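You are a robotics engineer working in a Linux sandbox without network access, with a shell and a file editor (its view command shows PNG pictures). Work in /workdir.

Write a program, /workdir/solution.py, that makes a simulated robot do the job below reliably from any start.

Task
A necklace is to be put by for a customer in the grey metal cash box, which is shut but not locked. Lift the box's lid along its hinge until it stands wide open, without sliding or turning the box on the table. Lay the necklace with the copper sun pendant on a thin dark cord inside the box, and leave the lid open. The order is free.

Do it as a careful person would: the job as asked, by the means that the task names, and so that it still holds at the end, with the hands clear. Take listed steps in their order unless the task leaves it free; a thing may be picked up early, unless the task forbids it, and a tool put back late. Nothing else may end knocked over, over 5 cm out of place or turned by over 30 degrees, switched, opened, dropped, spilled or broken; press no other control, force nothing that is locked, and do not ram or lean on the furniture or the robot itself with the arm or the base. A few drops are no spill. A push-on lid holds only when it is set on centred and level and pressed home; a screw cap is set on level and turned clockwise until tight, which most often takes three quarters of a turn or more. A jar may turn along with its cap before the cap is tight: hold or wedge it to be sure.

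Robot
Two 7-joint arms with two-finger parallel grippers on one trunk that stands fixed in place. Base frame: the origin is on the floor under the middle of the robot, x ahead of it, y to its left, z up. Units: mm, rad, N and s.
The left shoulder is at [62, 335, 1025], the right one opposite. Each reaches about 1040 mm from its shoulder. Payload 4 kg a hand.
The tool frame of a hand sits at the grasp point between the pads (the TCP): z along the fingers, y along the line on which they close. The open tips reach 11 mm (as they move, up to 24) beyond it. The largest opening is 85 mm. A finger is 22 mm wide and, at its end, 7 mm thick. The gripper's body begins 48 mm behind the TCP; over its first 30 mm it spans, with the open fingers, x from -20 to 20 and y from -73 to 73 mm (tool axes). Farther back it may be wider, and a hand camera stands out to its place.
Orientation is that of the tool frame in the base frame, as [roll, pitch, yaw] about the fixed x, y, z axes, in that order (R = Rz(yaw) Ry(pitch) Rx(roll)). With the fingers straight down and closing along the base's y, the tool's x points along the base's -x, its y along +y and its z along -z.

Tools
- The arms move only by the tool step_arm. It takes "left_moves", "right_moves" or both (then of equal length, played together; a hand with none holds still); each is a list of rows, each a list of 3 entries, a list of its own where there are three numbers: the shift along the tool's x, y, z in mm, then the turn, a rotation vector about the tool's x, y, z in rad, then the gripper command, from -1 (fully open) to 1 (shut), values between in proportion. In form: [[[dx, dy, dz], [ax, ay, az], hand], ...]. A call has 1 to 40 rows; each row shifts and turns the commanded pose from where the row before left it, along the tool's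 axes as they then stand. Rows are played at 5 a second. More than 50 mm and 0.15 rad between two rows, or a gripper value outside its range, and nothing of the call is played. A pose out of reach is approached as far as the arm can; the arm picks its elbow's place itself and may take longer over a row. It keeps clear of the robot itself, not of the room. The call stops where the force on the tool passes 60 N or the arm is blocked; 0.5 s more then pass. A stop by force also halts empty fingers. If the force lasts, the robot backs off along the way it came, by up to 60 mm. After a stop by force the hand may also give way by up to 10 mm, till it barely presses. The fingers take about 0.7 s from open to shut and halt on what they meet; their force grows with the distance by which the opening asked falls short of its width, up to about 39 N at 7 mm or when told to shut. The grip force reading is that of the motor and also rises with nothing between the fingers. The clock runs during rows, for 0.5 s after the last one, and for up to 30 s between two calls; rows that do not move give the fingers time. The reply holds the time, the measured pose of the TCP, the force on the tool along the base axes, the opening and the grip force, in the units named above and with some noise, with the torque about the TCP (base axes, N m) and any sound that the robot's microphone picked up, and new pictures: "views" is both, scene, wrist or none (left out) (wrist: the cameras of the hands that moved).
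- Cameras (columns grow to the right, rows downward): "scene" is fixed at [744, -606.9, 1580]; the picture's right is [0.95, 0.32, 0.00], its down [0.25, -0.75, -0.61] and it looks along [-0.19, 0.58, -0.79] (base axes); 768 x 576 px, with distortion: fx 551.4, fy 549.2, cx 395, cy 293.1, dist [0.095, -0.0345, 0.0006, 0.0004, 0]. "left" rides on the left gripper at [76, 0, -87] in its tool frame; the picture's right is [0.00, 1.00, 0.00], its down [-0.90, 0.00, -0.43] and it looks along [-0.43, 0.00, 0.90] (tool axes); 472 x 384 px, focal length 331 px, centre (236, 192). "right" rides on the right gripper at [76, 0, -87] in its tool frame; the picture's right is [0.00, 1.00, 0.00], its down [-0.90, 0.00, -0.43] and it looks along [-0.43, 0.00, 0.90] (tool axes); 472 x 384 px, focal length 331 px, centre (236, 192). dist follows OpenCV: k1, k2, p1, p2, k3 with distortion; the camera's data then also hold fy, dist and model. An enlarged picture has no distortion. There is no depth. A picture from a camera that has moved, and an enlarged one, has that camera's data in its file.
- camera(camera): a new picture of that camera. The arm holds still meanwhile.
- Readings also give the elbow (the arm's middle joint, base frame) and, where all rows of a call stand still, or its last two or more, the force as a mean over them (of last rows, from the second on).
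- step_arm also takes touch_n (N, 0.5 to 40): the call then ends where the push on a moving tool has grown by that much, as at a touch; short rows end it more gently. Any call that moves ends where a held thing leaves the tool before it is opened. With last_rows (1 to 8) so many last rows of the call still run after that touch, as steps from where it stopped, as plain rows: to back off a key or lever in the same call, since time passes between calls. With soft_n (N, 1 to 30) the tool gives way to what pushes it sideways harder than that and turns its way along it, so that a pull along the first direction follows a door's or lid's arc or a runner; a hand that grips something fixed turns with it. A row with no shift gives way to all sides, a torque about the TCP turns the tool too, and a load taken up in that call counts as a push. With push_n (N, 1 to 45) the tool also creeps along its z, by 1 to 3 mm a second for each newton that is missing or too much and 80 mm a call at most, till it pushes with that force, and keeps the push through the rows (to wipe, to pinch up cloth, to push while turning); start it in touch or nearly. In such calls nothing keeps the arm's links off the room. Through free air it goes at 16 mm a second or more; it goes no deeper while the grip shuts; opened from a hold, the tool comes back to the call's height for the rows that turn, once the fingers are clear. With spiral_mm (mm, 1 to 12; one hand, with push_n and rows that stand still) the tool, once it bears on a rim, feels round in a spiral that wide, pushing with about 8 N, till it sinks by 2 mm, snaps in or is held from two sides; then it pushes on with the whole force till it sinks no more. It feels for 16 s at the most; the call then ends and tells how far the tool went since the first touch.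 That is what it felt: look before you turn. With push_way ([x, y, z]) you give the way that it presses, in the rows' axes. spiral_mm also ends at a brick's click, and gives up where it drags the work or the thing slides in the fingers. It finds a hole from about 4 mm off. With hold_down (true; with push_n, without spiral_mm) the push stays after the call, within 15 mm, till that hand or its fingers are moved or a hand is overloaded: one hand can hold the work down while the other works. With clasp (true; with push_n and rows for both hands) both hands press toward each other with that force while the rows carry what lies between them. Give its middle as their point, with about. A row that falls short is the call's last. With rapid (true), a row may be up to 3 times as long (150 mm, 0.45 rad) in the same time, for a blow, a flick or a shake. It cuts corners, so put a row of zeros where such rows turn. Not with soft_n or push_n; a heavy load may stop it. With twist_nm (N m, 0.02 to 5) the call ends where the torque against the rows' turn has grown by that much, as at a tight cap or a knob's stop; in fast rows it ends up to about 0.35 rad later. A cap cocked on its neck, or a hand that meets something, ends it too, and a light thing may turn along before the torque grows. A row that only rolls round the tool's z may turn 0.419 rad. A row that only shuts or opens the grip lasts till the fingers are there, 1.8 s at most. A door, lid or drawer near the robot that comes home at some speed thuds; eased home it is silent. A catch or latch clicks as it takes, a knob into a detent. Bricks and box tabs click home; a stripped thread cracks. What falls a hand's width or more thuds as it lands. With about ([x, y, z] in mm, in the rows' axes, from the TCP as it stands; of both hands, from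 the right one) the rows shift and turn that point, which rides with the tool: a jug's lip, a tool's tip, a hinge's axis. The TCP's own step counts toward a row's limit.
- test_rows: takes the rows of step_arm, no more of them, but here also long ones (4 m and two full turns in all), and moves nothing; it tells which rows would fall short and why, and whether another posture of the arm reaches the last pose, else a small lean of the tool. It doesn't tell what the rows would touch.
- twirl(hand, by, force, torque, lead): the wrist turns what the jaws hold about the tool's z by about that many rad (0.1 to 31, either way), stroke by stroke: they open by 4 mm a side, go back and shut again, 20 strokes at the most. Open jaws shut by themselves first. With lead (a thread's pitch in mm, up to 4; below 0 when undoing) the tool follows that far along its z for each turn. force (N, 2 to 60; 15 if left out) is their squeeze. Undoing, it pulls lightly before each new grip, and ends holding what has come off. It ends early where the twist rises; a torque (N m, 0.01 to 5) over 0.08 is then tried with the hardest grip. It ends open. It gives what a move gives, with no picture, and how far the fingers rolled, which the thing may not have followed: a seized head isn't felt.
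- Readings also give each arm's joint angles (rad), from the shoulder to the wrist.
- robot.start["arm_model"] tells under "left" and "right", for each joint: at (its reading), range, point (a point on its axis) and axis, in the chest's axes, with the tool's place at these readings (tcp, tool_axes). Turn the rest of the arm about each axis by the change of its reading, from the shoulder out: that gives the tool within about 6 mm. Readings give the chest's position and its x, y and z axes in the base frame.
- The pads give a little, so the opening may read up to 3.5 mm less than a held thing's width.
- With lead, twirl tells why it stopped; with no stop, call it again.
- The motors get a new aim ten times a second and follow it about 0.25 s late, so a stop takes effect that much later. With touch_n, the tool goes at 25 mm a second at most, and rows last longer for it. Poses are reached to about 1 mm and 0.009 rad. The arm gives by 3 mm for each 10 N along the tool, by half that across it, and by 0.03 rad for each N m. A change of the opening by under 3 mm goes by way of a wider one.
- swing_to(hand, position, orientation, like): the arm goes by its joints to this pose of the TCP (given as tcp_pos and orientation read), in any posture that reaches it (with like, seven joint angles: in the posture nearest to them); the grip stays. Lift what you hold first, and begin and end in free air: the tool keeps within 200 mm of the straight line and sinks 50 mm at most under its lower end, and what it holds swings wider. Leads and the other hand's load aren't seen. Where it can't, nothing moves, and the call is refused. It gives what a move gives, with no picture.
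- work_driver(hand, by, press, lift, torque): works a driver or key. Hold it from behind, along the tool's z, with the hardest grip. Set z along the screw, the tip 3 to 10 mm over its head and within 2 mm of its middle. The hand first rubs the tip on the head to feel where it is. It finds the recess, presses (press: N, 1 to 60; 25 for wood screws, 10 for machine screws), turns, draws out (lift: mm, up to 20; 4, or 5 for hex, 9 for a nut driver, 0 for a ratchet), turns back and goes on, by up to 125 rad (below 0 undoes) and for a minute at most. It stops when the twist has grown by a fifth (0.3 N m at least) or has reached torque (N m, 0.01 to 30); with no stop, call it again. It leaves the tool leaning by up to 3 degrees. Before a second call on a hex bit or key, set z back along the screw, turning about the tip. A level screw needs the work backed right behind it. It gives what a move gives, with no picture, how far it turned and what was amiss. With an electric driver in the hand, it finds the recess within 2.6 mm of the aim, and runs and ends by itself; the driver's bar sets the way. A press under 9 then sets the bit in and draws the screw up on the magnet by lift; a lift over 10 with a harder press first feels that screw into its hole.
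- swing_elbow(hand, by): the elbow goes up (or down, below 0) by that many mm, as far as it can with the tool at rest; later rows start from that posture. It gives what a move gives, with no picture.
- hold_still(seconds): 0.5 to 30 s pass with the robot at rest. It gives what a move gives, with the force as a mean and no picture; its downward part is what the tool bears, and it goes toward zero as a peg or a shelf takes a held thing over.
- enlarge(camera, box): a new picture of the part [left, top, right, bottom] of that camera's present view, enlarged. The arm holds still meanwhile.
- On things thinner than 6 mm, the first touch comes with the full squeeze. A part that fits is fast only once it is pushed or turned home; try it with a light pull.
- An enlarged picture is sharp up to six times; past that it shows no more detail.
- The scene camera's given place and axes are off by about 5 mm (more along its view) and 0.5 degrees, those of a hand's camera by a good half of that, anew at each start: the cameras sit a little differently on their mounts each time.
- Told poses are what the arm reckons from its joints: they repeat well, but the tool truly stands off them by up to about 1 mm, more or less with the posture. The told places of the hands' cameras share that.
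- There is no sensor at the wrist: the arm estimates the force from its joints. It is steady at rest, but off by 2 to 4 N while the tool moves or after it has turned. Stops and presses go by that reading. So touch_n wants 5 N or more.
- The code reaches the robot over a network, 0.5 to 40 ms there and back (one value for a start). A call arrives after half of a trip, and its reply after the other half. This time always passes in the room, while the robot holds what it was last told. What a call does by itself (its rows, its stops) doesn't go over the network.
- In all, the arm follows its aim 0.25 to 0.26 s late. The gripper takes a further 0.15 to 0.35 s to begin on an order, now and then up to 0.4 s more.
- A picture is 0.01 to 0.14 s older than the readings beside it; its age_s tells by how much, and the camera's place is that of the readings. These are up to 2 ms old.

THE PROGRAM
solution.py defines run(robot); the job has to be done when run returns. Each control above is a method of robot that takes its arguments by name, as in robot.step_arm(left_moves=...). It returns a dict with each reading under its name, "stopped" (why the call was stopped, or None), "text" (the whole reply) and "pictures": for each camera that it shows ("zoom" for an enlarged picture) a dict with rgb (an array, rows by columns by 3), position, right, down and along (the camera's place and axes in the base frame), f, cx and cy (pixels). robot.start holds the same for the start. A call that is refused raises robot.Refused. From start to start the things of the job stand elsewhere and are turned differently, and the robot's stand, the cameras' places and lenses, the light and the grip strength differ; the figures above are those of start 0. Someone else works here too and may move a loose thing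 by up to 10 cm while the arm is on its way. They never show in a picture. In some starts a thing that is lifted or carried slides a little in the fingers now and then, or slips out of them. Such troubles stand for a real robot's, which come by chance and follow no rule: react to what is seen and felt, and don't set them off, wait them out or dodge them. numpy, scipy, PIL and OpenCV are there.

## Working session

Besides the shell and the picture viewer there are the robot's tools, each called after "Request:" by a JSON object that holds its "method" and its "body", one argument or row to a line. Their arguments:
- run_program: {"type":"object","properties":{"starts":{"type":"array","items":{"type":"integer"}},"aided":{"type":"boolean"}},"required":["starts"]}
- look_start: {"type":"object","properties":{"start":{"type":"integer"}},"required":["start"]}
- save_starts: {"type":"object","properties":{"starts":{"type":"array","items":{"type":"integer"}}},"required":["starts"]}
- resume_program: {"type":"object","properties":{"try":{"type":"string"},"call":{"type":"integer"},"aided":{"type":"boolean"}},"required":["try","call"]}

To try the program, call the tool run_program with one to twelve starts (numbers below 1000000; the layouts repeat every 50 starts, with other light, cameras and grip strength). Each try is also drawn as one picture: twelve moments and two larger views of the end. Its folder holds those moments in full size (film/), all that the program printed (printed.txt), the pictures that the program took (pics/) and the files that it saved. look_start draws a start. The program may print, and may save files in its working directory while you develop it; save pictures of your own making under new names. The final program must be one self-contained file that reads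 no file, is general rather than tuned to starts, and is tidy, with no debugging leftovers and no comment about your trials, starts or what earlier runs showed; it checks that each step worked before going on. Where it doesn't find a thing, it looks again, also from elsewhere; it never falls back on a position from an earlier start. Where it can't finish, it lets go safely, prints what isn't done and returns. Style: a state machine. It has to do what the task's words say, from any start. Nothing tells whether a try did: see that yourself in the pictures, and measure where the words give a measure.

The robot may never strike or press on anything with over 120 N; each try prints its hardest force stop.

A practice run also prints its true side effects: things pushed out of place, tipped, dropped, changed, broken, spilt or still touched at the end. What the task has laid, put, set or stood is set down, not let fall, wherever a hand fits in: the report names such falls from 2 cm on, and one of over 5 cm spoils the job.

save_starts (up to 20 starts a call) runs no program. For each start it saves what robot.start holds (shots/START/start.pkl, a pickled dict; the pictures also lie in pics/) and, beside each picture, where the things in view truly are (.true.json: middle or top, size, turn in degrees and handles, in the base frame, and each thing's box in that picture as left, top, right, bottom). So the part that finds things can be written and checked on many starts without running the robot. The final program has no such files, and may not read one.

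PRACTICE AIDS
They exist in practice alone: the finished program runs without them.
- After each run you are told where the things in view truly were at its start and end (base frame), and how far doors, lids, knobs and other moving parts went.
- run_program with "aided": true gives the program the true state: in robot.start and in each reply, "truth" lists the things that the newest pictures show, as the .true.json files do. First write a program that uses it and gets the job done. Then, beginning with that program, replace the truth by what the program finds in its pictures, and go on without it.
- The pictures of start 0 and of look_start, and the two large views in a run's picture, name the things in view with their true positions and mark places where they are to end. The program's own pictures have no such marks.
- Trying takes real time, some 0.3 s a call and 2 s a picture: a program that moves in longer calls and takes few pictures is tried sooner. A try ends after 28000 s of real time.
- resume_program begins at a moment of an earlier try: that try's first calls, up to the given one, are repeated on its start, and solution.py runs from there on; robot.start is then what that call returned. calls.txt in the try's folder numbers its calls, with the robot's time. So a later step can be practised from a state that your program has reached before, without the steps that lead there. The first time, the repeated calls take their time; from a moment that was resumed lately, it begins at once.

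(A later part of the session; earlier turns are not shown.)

Request:
{"method": "run_program", "body": {
  "starts": [60007,110010,120028,130001,140013,150027,160019,170026,180008]
}}

```text
start 60007: the program ran to its end; ended at 154 s after 90 calls; force stops 0; side effects: none; picture: runs/062_start60007/film.png
truly, at the start (base frame, mm): lid of the cash box middle [753.0, -295.0, 828.0], turned to -0.0 degrees (shut 0.0, open 100.0); copper sun necklace middle [791.0, 234.0, 753.0], turned -90.0 degrees; cash box middle [750.0, -296.0, 777.0], turned -75.0 degrees; cash box key middle [687.0, -321.0, 785.0], turned to 90.0 degrees (shut 0.0, open 90.0); green stone pendant middle [681.0, 85.0, 759.0], turned -90.0 degrees; drop charm middle [677.0, 63.0, 756.0], turned -90.0 degrees; turquoise shell pendant middle [680.0, 32.0, 757.0], turned -90.0 degrees; dolphin charm middle [686.0, 53.0, 756.0], turned -90.0 degrees; shell charm middle [702.0, 48.0, 756.0], turned -90.0 degrees; copper bangle middle [697.0, 150.0, 756.0], turned -90.0 degrees; linen liner middle [702.0, 50.0, 753.0], turned -90.0 degrees; malachite sun pendant middle [685.0, -22.0, 758.0], turned -90.0 degrees; seahorse charm middle [709.0, 58.0, 758.0], turned -90.0 degrees; linen liner middle [702.0, 152.0, 754.0], turned -90.0 degrees; lapis pendant middle [722.0, 82.0, 758.0], turned -90.0 degrees; copper sun charm middle [716.0, 35.0, 758.0], turned -90.0 degrees
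truly, at the end (base frame, mm): lid of the cash box middle [862.0, -265.0, 878.0], turned to 100.0 degrees (shut 0.0, open 100.0); copper sun necklace middle [738.0, -288.0, 757.0], turned -133.0 degrees; open cash box top [755.0, -295.0, 753.0], turned -75.0 degrees; cash box middle [750.0, -296.0, 777.0], turned -75.0 degrees; cash box key middle [687.0, -321.0, 785.0], turned to 90.0 degrees (shut 0.0, open 90.0); fluted hoop earring middle [686.0, 360.0, 751.0], turned -90.0 degrees; beaded ring earring middle [683.0, 305.0, 752.0], turned -90.0 degrees; rose quartz earring middle [743.0, 355.0, 754.0], turned -90.0 degrees; wire heart earring middle [733.0, 303.0, 752.0], turned -90.0 degrees; beaded ring earring middle [684.0, 278.0, 752.0], turned -90.0 degrees; fluted hoop earring middle [688.0, 391.0, 751.0], turned -90.0 degrees; wire heart earring middle [734.0, 268.0, 753.0], turned -90.0 degrees; rose quartz earring middle [736.0, 408.0, 754.0], turned -90.0 degrees; large hoop earring middle [792.0, 337.0, 751.0], turned -90.0 degrees; large hoop earring middle [790.0, 313.0, 751.0], turned -90.0 degrees; oval hoop earring middle [788.0, 278.0, 752.0], turned -90.0 degrees
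truly, parts that move: lid of the cash box turns from 0 (shut) to 100 (open) degrees: -0 at the start, -0 to 100 on the way, 100 at the end; cash box key turns from 0 (shut) to 90 (open) degrees: 90 at the start, 90 to 90 on the way, 90 at the end

start 110010: the program ran to its end; ended at 145 s after 83 calls; force stops 0; side effects: none; picture: runs/062_start110010/film.png
truly, at the start (base frame, mm): lid of the cash box middle [695.0, -291.0, 828.0], turned to -0.0 degrees (shut 0.0, open 100.0); copper sun necklace middle [741.0, 234.0, 753.0], turned -90.0 degrees; cash box middle [692.0, -293.0, 777.0], turned -66.0 degrees; cash box key middle [633.0, -326.0, 785.0], turned to 90.0 degrees (shut 0.0, open 90.0); green stone pendant middle [631.0, 85.0, 759.0], turned -90.0 degrees; drop charm middle [627.0, 63.0, 756.0], turned -90.0 degrees; turquoise shell pendant middle [630.0, 32.0, 757.0], turned -90.0 degrees; dolphin charm middle [636.0, 53.0, 756.0], turned -90.0 degrees; shell charm middle [652.0, 48.0, 756.0], turned -90.0 degrees; seahorse charm middle [659.0, 58.0, 758.0], turned -90.0 degrees; linen liner middle [652.0, 50.0, 753.0], turned -90.0 degrees; malachite sun pendant middle [635.0, -22.0, 758.0], turned -90.0 degrees; lapis pendant middle [672.0, 82.0, 758.0], turned -90.0 degrees; copper sun charm middle [666.0, 36.0, 758.0], turned -90.0 degrees; copper bangle middle [647.0, 150.0, 756.0], turned -90.0 degrees; fish bead middle [676.0, 12.0, 757.0], turned -90.0 degrees
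truly, at the end (base frame, mm): lid of the cash box middle [799.0, -246.0, 878.0], turned to 100.0 degrees (shut 0.0, open 100.0); copper sun necklace middle [691.0, -273.0, 757.0], turned -118.0 degrees; open cash box top [697.0, -291.0, 753.0], turned -66.0 degrees; cash box middle [692.0, -293.0, 777.0], turned -66.0 degrees; cash box key middle [634.0, -326.0, 785.0], turned to 90.0 degrees (shut 0.0, open 90.0); rose quartz earring middle [693.0, 355.0, 754.0], turned -90.0 degrees; wire heart earring middle [683.0, 303.0, 752.0], turned -90.0 degrees; large hoop earring middle [742.0, 337.0, 751.0], turned -90.0 degrees; large hoop earring middle [740.0, 313.0, 751.0], turned -90.0 degrees; wire heart earring middle [684.0, 268.0, 753.0], turned -90.0 degrees; fluted hoop earring middle [636.0, 360.0, 751.0], turned -90.0 degrees; beaded ring earring middle [633.0, 305.0, 752.0], turned -90.0 degrees; rose quartz earring middle [686.0, 409.0, 754.0], turned -90.0 degrees; oval hoop earring middle [738.0, 278.0, 752.0], turned -90.0 degrees; beaded ring earring middle [634.0, 278.0, 752.0], turned -90.0 degrees; thick hoop earring middle [769.0, 330.0, 752.0], turned -90.0 degrees
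truly, parts that move: lid of the cash box turns from 0 (shut) to 100 (open) degrees: -0 at the start, -0 to 100 on the way, 100 at the end; cash box key turns from 0 (shut) to 90 (open) degrees: 90 at the start, 90 to 90 on the way, 90 at the end

start 120028: the program ran to its end; ended at 145 s after 84 calls; force stops 0; side effects: none; picture: runs/062_start120028/film.png
truly, at the start (base frame, mm): lid of the cash box middle [713.0, -281.0, 828.0], turned to -0.0 degrees (shut 0.0, open 100.0); copper sun necklace middle [741.0, 284.0, 753.0], turned -90.0 degrees; cash box middle [710.0, -282.0, 777.0], turned -69.0 degrees; cash box key middle [650.0, -313.0, 785.0], turned to 90.0 degrees (shut 0.0, open 90.0); turquoise shell pendant middle [630.0, 82.0, 757.0], turned -90.0 degrees; green stone pendant middle [631.0, 135.0, 759.0], turned -90.0 degrees; dolphin charm middle [636.0, 103.0, 756.0], turned -90.0 degrees; malachite sun pendant middle [635.0, 28.0, 758.0], turned -90.0 degrees; shell charm middle [652.0, 98.0, 756.0], turned -90.0 degrees; linen liner middle [652.0, 100.0, 753.0], turned -90.0 degrees; seahorse charm middle [659.0, 108.0, 758.0], turned -90.0 degrees; lapis sun pendant middle [635.0, -27.0, 758.0], turned -90.0 degrees; copper sun charm middle [666.0, 85.0, 758.0], turned -90.0 degrees; linen liner middle [652.0, -2.0, 754.0], turned -90.0 degrees; fish bead middle [676.0, 62.0, 757.0], turned -90.0 degrees; lapis pendant middle [672.0, 132.0, 758.0], turned -90.0 degrees
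truly, at the end (base frame, mm): lid of the cash box middle [818.0, -239.0, 878.0], turned to 100.0 degrees (shut 0.0, open 100.0); copper sun necklace middle [700.0, -274.0, 757.0], turned -126.0 degrees; open cash box top [714.0, -280.0, 753.0], turned -69.0 degrees; cash box middle [710.0, -282.0, 777.0], turned -69.0 degrees; cash box key middle [650.0, -313.0, 785.0], turned to 90.0 degrees (shut 0.0, open 90.0); wire heart earring middle [684.0, 318.0, 753.0], turned -90.0 degrees; wire heart earring middle [683.0, 353.0, 752.0], turned -90.0 degrees; oval hoop earring middle [738.0, 328.0, 752.0], turned -90.0 degrees; beaded ring earring middle [634.0, 328.0, 752.0], turned -90.0 degrees; rose quartz earring middle [693.0, 405.0, 754.0], turned -90.0 degrees; beaded ring earring middle [633.0, 355.0, 752.0], turned -90.0 degrees; oval hoop earring middle [741.0, 309.0, 752.0], turned -90.0 degrees; large hoop earring middle [741.0, 363.0, 751.0], turned -90.0 degrees; large hoop earring middle [742.0, 387.0, 751.0], turned -90.0 degrees; oblong hoop earring middle [773.0, 329.0, 751.0], turned -90.0 degrees; thick hoop earring middle [776.0, 360.0, 752.0], turned -90.0 degrees
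truly, parts that move: lid of the cash box turns from 0 (shut) to 100 (open) degrees: -0 at the start, -0 to 100 on the way, 100 at the end; cash box key turns from 0 (shut) to 90 (open) degrees: 90 at the start, 90 to 90 on the way, 90 at the end

start 130001: the program ran to its end; ended at 143 s after 86 calls; force stops 0; side effects: none; picture: runs/062_start130001/film.png
truly, at the start (base frame, mm): lid of the cash box middle [633.0, -314.0, 828.0], turned to -0.0 degrees (shut 0.0, open 100.0); copper sun necklace middle [691.0, 234.0, 753.0], turned -90.0 degrees; cash box middle [630.0, -315.0, 777.0], turned -74.0 degrees; cash box key middle [567.0, -341.0, 785.0], turned to 90.0 degrees (shut 0.0, open 90.0); green stone pendant middle [581.0, 85.0, 759.0], turned -90.0 degrees; drop charm middle [577.0, 63.0, 756.0], turned -90.0 degrees; turquoise shell pendant middle [580.0, 32.0, 757.0], turned -90.0 degrees; dolphin charm middle [586.0, 53.0, 756.0], turned -90.0 degrees; shell charm middle [602.0, 48.0, 756.0], turned -90.0 degrees; seahorse charm middle [609.0, 58.0, 758.0], turned -90.0 degrees; linen liner middle [602.0, 50.0, 753.0], turned -90.0 degrees; copper bangle middle [597.0, 150.0, 756.0], turned -90.0 degrees; malachite sun pendant middle [585.0, -22.0, 758.0], turned -90.0 degrees; lapis pendant middle [622.0, 82.0, 758.0], turned -90.0 degrees; copper sun charm middle [616.0, 35.0, 758.0], turned -90.0 degrees; linen liner middle [602.0, 152.0, 754.0], turned -90.0 degrees
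truly, at the end (base frame, mm): lid of the cash box middle [742.0, -283.0, 878.0], turned to 100.0 degrees (shut 0.0, open 100.0); copper sun necklace middle [631.0, -297.0, 757.0], turned -126.0 degrees; open cash box top [635.0, -314.0, 753.0], turned -74.0 degrees; cash box middle [630.0, -315.0, 777.0], turned -74.0 degrees; cash box key middle [568.0, -341.0, 785.0], turned to 90.0 degrees (shut 0.0, open 90.0); large hoop earring middle [692.0, 337.0, 751.0], turned -90.0 degrees; large hoop earring middle [690.0, 313.0, 751.0], turned -90.0 degrees; thick hoop earring middle [719.0, 330.0, 752.0], turned -90.0 degrees; rose quartz earring middle [643.0, 355.0, 754.0], turned -90.0 degrees; thick hoop earring middle [726.0, 310.0, 752.0], turned -90.0 degrees; round hoop earring middle [746.0, 325.0, 752.0], turned -90.0 degrees; oval hoop earring middle [688.0, 278.0, 752.0], turned -90.0 degrees; wire heart earring middle [700.0, 395.0, 752.0], turned -90.0 degrees; wire heart earring middle [633.0, 303.0, 752.0], turned -90.0 degrees; round hoop earring middle [751.0, 308.0, 752.0], turned -90.0 degrees; oblong hoop earring middle [723.0, 279.0, 751.0], turned -90.0 degrees
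truly, parts that move: lid of the cash box turns from 0 (shut) to 100 (open) degrees: -0 at the start, -0 to 100 on the way, 100 at the end; cash box key turns from 0 (shut) to 90 (open) degrees: 90 at the start, 90 to 90 on the way, 90 at the end

start 140013: the program ran to its end; ended at 150 s after 87 calls; force stops 0; side effects: none; picture: runs/062_start140013/film.png
truly, at the start (base frame, mm): lid of the cash box middle [747.0, -358.0, 828.0], turned to -0.0 degrees (shut 0.0, open 100.0); copper sun necklace middle [791.0, 284.0, 753.0], turned -90.0 degrees; cash box middle [744.0, -359.0, 777.0], turned -58.0 degrees; cash box key middle [691.0, -401.0, 785.0], turned to 90.0 degrees (shut 0.0, open 90.0); turquoise shell pendant middle [680.0, 82.0, 757.0], turned -90.0 degrees; drop charm middle [677.0, 113.0, 756.0], turned -90.0 degrees; green stone pendant middle [681.0, 135.0, 759.0], turned -90.0 degrees; dolphin charm middle [686.0, 103.0, 756.0], turned -90.0 degrees; malachite sun pendant middle [685.0, 28.0, 758.0], turned -90.0 degrees; shell charm middle [702.0, 98.0, 756.0], turned -90.0 degrees; linen liner middle [702.0, 100.0, 753.0], turned -90.0 degrees; seahorse charm middle [709.0, 108.0, 758.0], turned -90.0 degrees; lapis sun pendant middle [685.0, -27.0, 758.0], turned -90.0 degrees; copper sun charm middle [716.0, 86.0, 758.0], turned -90.0 degrees; linen liner middle [702.0, -2.0, 754.0], turned -90.0 degrees; copper bangle middle [697.0, 200.0, 756.0], turned -90.0 degrees
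truly, at the end (base frame, mm): lid of the cash box middle [843.0, -298.0, 878.0], turned to 100.0 degrees (shut 0.0, open 100.0); copper sun necklace middle [736.0, -345.0, 757.0], turned -112.0 degrees; open cash box top [748.0, -357.0, 753.0], turned -58.0 degrees; cash box middle [744.0, -359.0, 777.0], turned -58.0 degrees; cash box key middle [691.0, -401.0, 785.0], turned to 90.0 degrees (shut 0.0, open 90.0); beaded ring earring middle [684.0, 328.0, 752.0], turned -90.0 degrees; beaded ring earring middle [683.0, 355.0, 752.0], turned -90.0 degrees; wire heart earring middle [734.0, 318.0, 753.0], turned -90.0 degrees; wire heart earring middle [733.0, 353.0, 752.0], turned -90.0 degrees; fluted hoop earring middle [686.0, 410.0, 751.0], turned -90.0 degrees; rose quartz earring middle [743.0, 405.0, 754.0], turned -90.0 degrees; oval hoop earring middle [788.0, 328.0, 752.0], turned -90.0 degrees; oval hoop earring middle [791.0, 309.0, 752.0], turned -90.0 degrees; fluted hoop earring middle [688.0, 442.0, 751.0], turned -90.0 degrees; large hoop earring middle [792.0, 387.0, 751.0], turned -90.0 degrees; copper bangle middle [697.0, 200.0, 756.0], turned -90.0 degrees
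truly, parts that move: lid of the cash box turns from 0 (shut) to 100 (open) degrees: -0 at the start, -0 to 100 on the way, 100 at the end; cash box key turns from 0 (shut) to 90 (open) degrees: 90 at the start, 90 to 90 on the way, 90 at the end

start 150027: the program ran to its end; ended at 167 s after 86 calls; force stops 0; side effects: none; picture: runs/062_start150027/film.png
truly, at the start (base frame, mm): lid of the cash box middle [605.0, -333.0, 828.0], turned to -0.0 degrees (shut 0.0, open 100.0); copper sun necklace middle [691.0, 334.0, 753.0], turned -90.0 degrees; cash box middle [601.0, -333.0, 777.0], turned -87.0 degrees; lapis sun pendant middle [585.0, 23.0, 758.0], turned -90.0 degrees; malachite sun pendant middle [585.0, 78.0, 758.0], turned -90.0 degrees; linen liner middle [602.0, 48.0, 754.0], turned -90.0 degrees; garnet sun pendant middle [625.0, 50.0, 758.0], turned -90.0 degrees; turquoise shell pendant middle [580.0, 132.0, 757.0], turned -90.0 degrees; fish bead middle [626.0, 112.0, 757.0], turned -90.0 degrees; copper sun charm middle [616.0, 135.0, 758.0], turned -90.0 degrees; dolphin charm middle [586.0, 153.0, 756.0], turned -90.0 degrees; shell charm middle [602.0, 148.0, 756.0], turned -90.0 degrees; enamel charm middle [641.0, 128.0, 756.0], turned -90.0 degrees; drop charm middle [577.0, 163.0, 756.0], turned -90.0 degrees; linen liner middle [602.0, 150.0, 753.0], turned -90.0 degrees; seahorse charm middle [609.0, 158.0, 758.0], turned -90.0 degrees
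truly, at the end (base frame, mm): lid of the cash box middle [717.0, -326.0, 878.0], turned to 100.0 degrees (shut 0.0, open 100.0); copper sun necklace middle [601.0, -318.0, 757.0], turned -140.0 degrees; open cash box top [606.0, -333.0, 753.0], turned -87.0 degrees; cash box middle [602.0, -333.0, 777.0], turned -87.0 degrees; cash box key middle [535.0, -344.0, 785.0], turned to 90.0 degrees (shut 0.0, open 90.0); carnelian copper ring middle [738.0, 263.0, 766.0], turned -91.0 degrees; wide plain copper ring middle [677.0, 251.0, 765.0], turned -90.0 degrees; jasper copper ring middle [690.0, 275.0, 757.0], turned -90.0 degrees; oval hoop earring middle [691.0, 359.0, 752.0], turned -90.0 degrees; narrow plain copper ring middle [751.0, 282.0, 760.0], turned -90.0 degrees; oval hoop earring middle [688.0, 378.0, 752.0], turned -90.0 degrees; oblong hoop earring middle [726.0, 364.0, 751.0], turned -90.0 degrees; wire heart earring middle [634.0, 368.0, 753.0], turned -90.0 degrees; moonstone silver ring middle [716.0, 261.0, 757.0], turned -90.0 degrees; oblong hoop earring middle [723.0, 379.0, 751.0], turned -90.0 degrees; carnelian earring middle [794.0, 266.0, 772.0], turned -90.0 degrees
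truly, parts that move: lid of the cash box turns from 0 (shut) to 100 (open) degrees: -0 at the start, -0 to 100 on the way, 100 at the end; cash box key turns from 0 (shut) to 90 (open) degrees: 90 at the start, 90 to 90 on the way, 90 at the end

start 160019: the program ran to its end; ended at 138 s after 80 calls; force stops 0; side effects: none; picture: runs/062_start160019/film.png
truly, at the start (base frame, mm): lid of the cash box middle [624.0, -358.0, 828.0], turned to -0.0 degrees (shut 0.0, open 100.0); copper sun necklace middle [691.0, 284.0, 753.0], turned -90.0 degrees; cash box middle [620.0, -358.0, 777.0], turned -94.0 degrees; cash box key middle [553.0, -361.0, 785.0], turned to 90.0 degrees (shut 0.0, open 90.0); lapis sun pendant middle [585.0, -27.0, 758.0], turned -90.0 degrees; malachite sun pendant middle [585.0, 28.0, 758.0], turned -90.0 degrees; turquoise shell pendant middle [580.0, 82.0, 757.0], turned -90.0 degrees; linen liner middle [602.0, -2.0, 754.0], turned -90.0 degrees; dolphin charm middle [586.0, 103.0, 756.0], turned -90.0 degrees; green stone pendant middle [581.0, 135.0, 759.0], turned -90.0 degrees; garnet sun pendant middle [625.0, 0.0, 758.0], turned -90.0 degrees; shell charm middle [602.0, 98.0, 756.0], turned -90.0 degrees; linen liner middle [602.0, 100.0, 753.0], turned -90.0 degrees; fish bead middle [626.0, 62.0, 757.0], turned -90.0 degrees; copper sun charm middle [616.0, 85.0, 758.0], turned -90.0 degrees; seahorse charm middle [609.0, 108.0, 758.0], turned -90.0 degrees
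truly, at the end (base frame, mm): lid of the cash box middle [737.0, -365.0, 878.0], turned to 100.0 degrees (shut 0.0, open 100.0); copper sun necklace middle [597.0, -365.0, 757.0], turned -18.0 degrees; open cash box top [626.0, -358.0, 753.0], turned -93.0 degrees; cash box middle [621.0, -358.0, 777.0], turned -93.0 degrees; cash box key middle [554.0, -361.0, 785.0], turned to 90.0 degrees (shut 0.0, open 90.0); oval hoop earring middle [688.0, 328.0, 752.0], turned -90.0 degrees; oval hoop earring middle [691.0, 309.0, 752.0], turned -90.0 degrees; large hoop earring middle [691.0, 363.0, 751.0], turned -90.0 degrees; oblong hoop earring middle [726.0, 314.0, 751.0], turned -90.0 degrees; thick hoop earring middle [726.0, 360.0, 752.0], turned -90.0 degrees; wire heart earring middle [634.0, 318.0, 753.0], turned -90.0 degrees; thick hoop earring middle [719.0, 380.0, 752.0], turned -90.0 degrees; wire heart earring middle [633.0, 353.0, 752.0], turned -90.0 degrees; round hoop earring middle [751.0, 358.0, 752.0], turned -90.0 degrees; triangle hoop earring middle [756.0, 326.0, 751.0], turned -90.0 degrees; rose quartz earring middle [643.0, 405.0, 754.0], turned -90.0 degrees
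truly, parts that move: lid of the cash box turns from 0 (shut) to 100 (open) degrees: -0 at the start, -0 to 100 on the way, 100 at the end; cash box key turns from 0 (shut) to 90 (open) degrees: 90 at the start, 90 to 90 on the way, 90 at the end

start 170026: the program ran to its end; ended at 148 s after 80 calls; force stops 0; side effects: none; picture: runs/062_start170026/film.png
truly, at the start (base frame, mm): lid of the cash box middle [658.0, -301.0, 828.0], turned to -0.0 degrees (shut 0.0, open 100.0); copper sun necklace middle [741.0, 284.0, 753.0], turned -90.0 degrees; cash box middle [654.0, -301.0, 777.0], turned -91.0 degrees; cash box key middle [587.0, -306.0, 785.0], turned to 90.0 degrees (shut 0.0, open 90.0); turquoise shell pendant middle [630.0, 82.0, 757.0], turned -90.0 degrees; malachite sun pendant middle [635.0, 28.0, 758.0], turned -90.0 degrees; drop charm middle [627.0, 113.0, 756.0], turned -90.0 degrees; dolphin charm middle [636.0, 103.0, 756.0], turned -90.0 degrees; green stone pendant middle [631.0, 135.0, 759.0], turned -90.0 degrees; shell charm middle [652.0, 98.0, 756.0], turned -90.0 degrees; seahorse charm middle [659.0, 108.0, 758.0], turned -90.0 degrees; linen liner middle [652.0, 100.0, 753.0], turned -90.0 degrees; copper sun charm middle [666.0, 86.0, 758.0], turned -90.0 degrees; lapis sun pendant middle [635.0, -27.0, 758.0], turned -90.0 degrees; fish bead middle [676.0, 62.0, 757.0], turned -90.0 degrees; linen liner middle [652.0, -2.0, 754.0], turned -90.0 degrees
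truly, at the end (base frame, mm): lid of the cash box middle [771.0, -303.0, 878.0], turned to 100.0 degrees (shut 0.0, open 100.0); copper sun necklace middle [639.0, -308.0, 757.0], turned -19.0 degrees; open cash box top [660.0, -301.0, 753.0], turned -91.0 degrees; cash box middle [655.0, -301.0, 777.0], turned -91.0 degrees; cash box key middle [588.0, -307.0, 785.0], turned to 90.0 degrees (shut 0.0, open 90.0); wire heart earring middle [684.0, 318.0, 753.0], turned -90.0 degrees; wire heart earring middle [683.0, 353.0, 752.0], turned -90.0 degrees; oval hoop earring middle [738.0, 328.0, 752.0], turned -90.0 degrees; beaded ring earring middle [634.0, 328.0, 752.0], turned -90.0 degrees; oval hoop earring middle [741.0, 309.0, 752.0], turned -90.0 degrees; rose quartz earring middle [693.0, 405.0, 754.0], turned -90.0 degrees; beaded ring earring middle [633.0, 355.0, 752.0], turned -90.0 degrees; large hoop earring middle [740.0, 363.0, 751.0], turned -90.0 degrees; large hoop earring middle [742.0, 387.0, 751.0], turned -90.0 degrees; oblong hoop earring middle [773.0, 329.0, 751.0], turned -90.0 degrees; oblong hoop earring middle [776.0, 314.0, 751.0], turned -90.0 degrees
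truly, parts that move: lid of the cash box turns from 0 (shut) to 100 (open) degrees: -0 at the start, -0 to 100 on the way, 100 at the end; cash box key turns from 0 (shut) to 90 (open) degrees: 90 at the start, 90 to 90 on the way, 90 at the end

start 180008: the program ran to its end; ended at 140 s after 83 calls; force stops 0; side effects: none; picture: runs/062_start180008/film.png
truly, at the start (base frame, mm): lid of the cash box middle [789.0, -227.0, 828.0], turned to -0.0 degrees (shut 0.0, open 100.0); copper sun necklace middle [791.0, 334.0, 753.0], turned -90.0 degrees; cash box middle [785.0, -227.0, 777.0], turned -86.0 degrees; turquoise shell pendant middle [680.0, 132.0, 757.0], turned -90.0 degrees; drop charm middle [677.0, 163.0, 756.0], turned -90.0 degrees; green stone pendant middle [681.0, 185.0, 759.0], turned -90.0 degrees; dolphin charm middle [686.0, 153.0, 756.0], turned -90.0 degrees
truly, at the end (base frame, mm): lid of the cash box middle [902.0, -220.0, 878.0], turned to 100.0 degrees (shut 0.0, open 100.0); copper sun necklace middle [771.0, -236.0, 757.0], turned -15.0 degrees; open cash box top [791.0, -227.0, 753.0], turned -86.0 degrees; cash box middle [786.0, -227.0, 777.0], turned -86.0 degrees; cash box key middle [720.0, -239.0, 785.0], turned to 90.0 degrees (shut 0.0, open 90.0); beaded ring earring middle [684.0, 378.0, 752.0], turned -90.0 degrees; wire heart earring middle [734.0, 368.0, 753.0], turned -90.0 degrees; copper bangle middle [697.0, 250.0, 756.0], turned -90.0 degrees; beaded ring earring middle [683.0, 405.0, 752.0], turned -90.0 degrees; linen liner middle [702.0, 253.0, 754.0], turned -90.0 degrees; wide plain copper ring middle [777.0, 251.0, 765.0], turned -90.0 degrees; wire heart earring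 middle [733.0, 403.0, 752.0], turned -90.0 degrees; jasper copper ring middle [790.0, 276.0, 757.0], turned -90.0 degrees; oval hoop earring middle [791.0, 359.0, 752.0], turned -90.0 degrees; oval hoop earring middle [788.0, 378.0, 752.0], turned -90.0 degrees; jewellery brush middle [940.0, -240.0, 767.0], turned -90.0 degrees
truly, parts that move: lid of the cash box turns from 0 (shut) to 100 (open) degrees: -0 at the start, -0 to 100 on the way, 100 at the end; cash box key turns from 0 (shut) to 90 (open) degrees: 90 at the start, 90 to 90 on the way, 90 at the end
```

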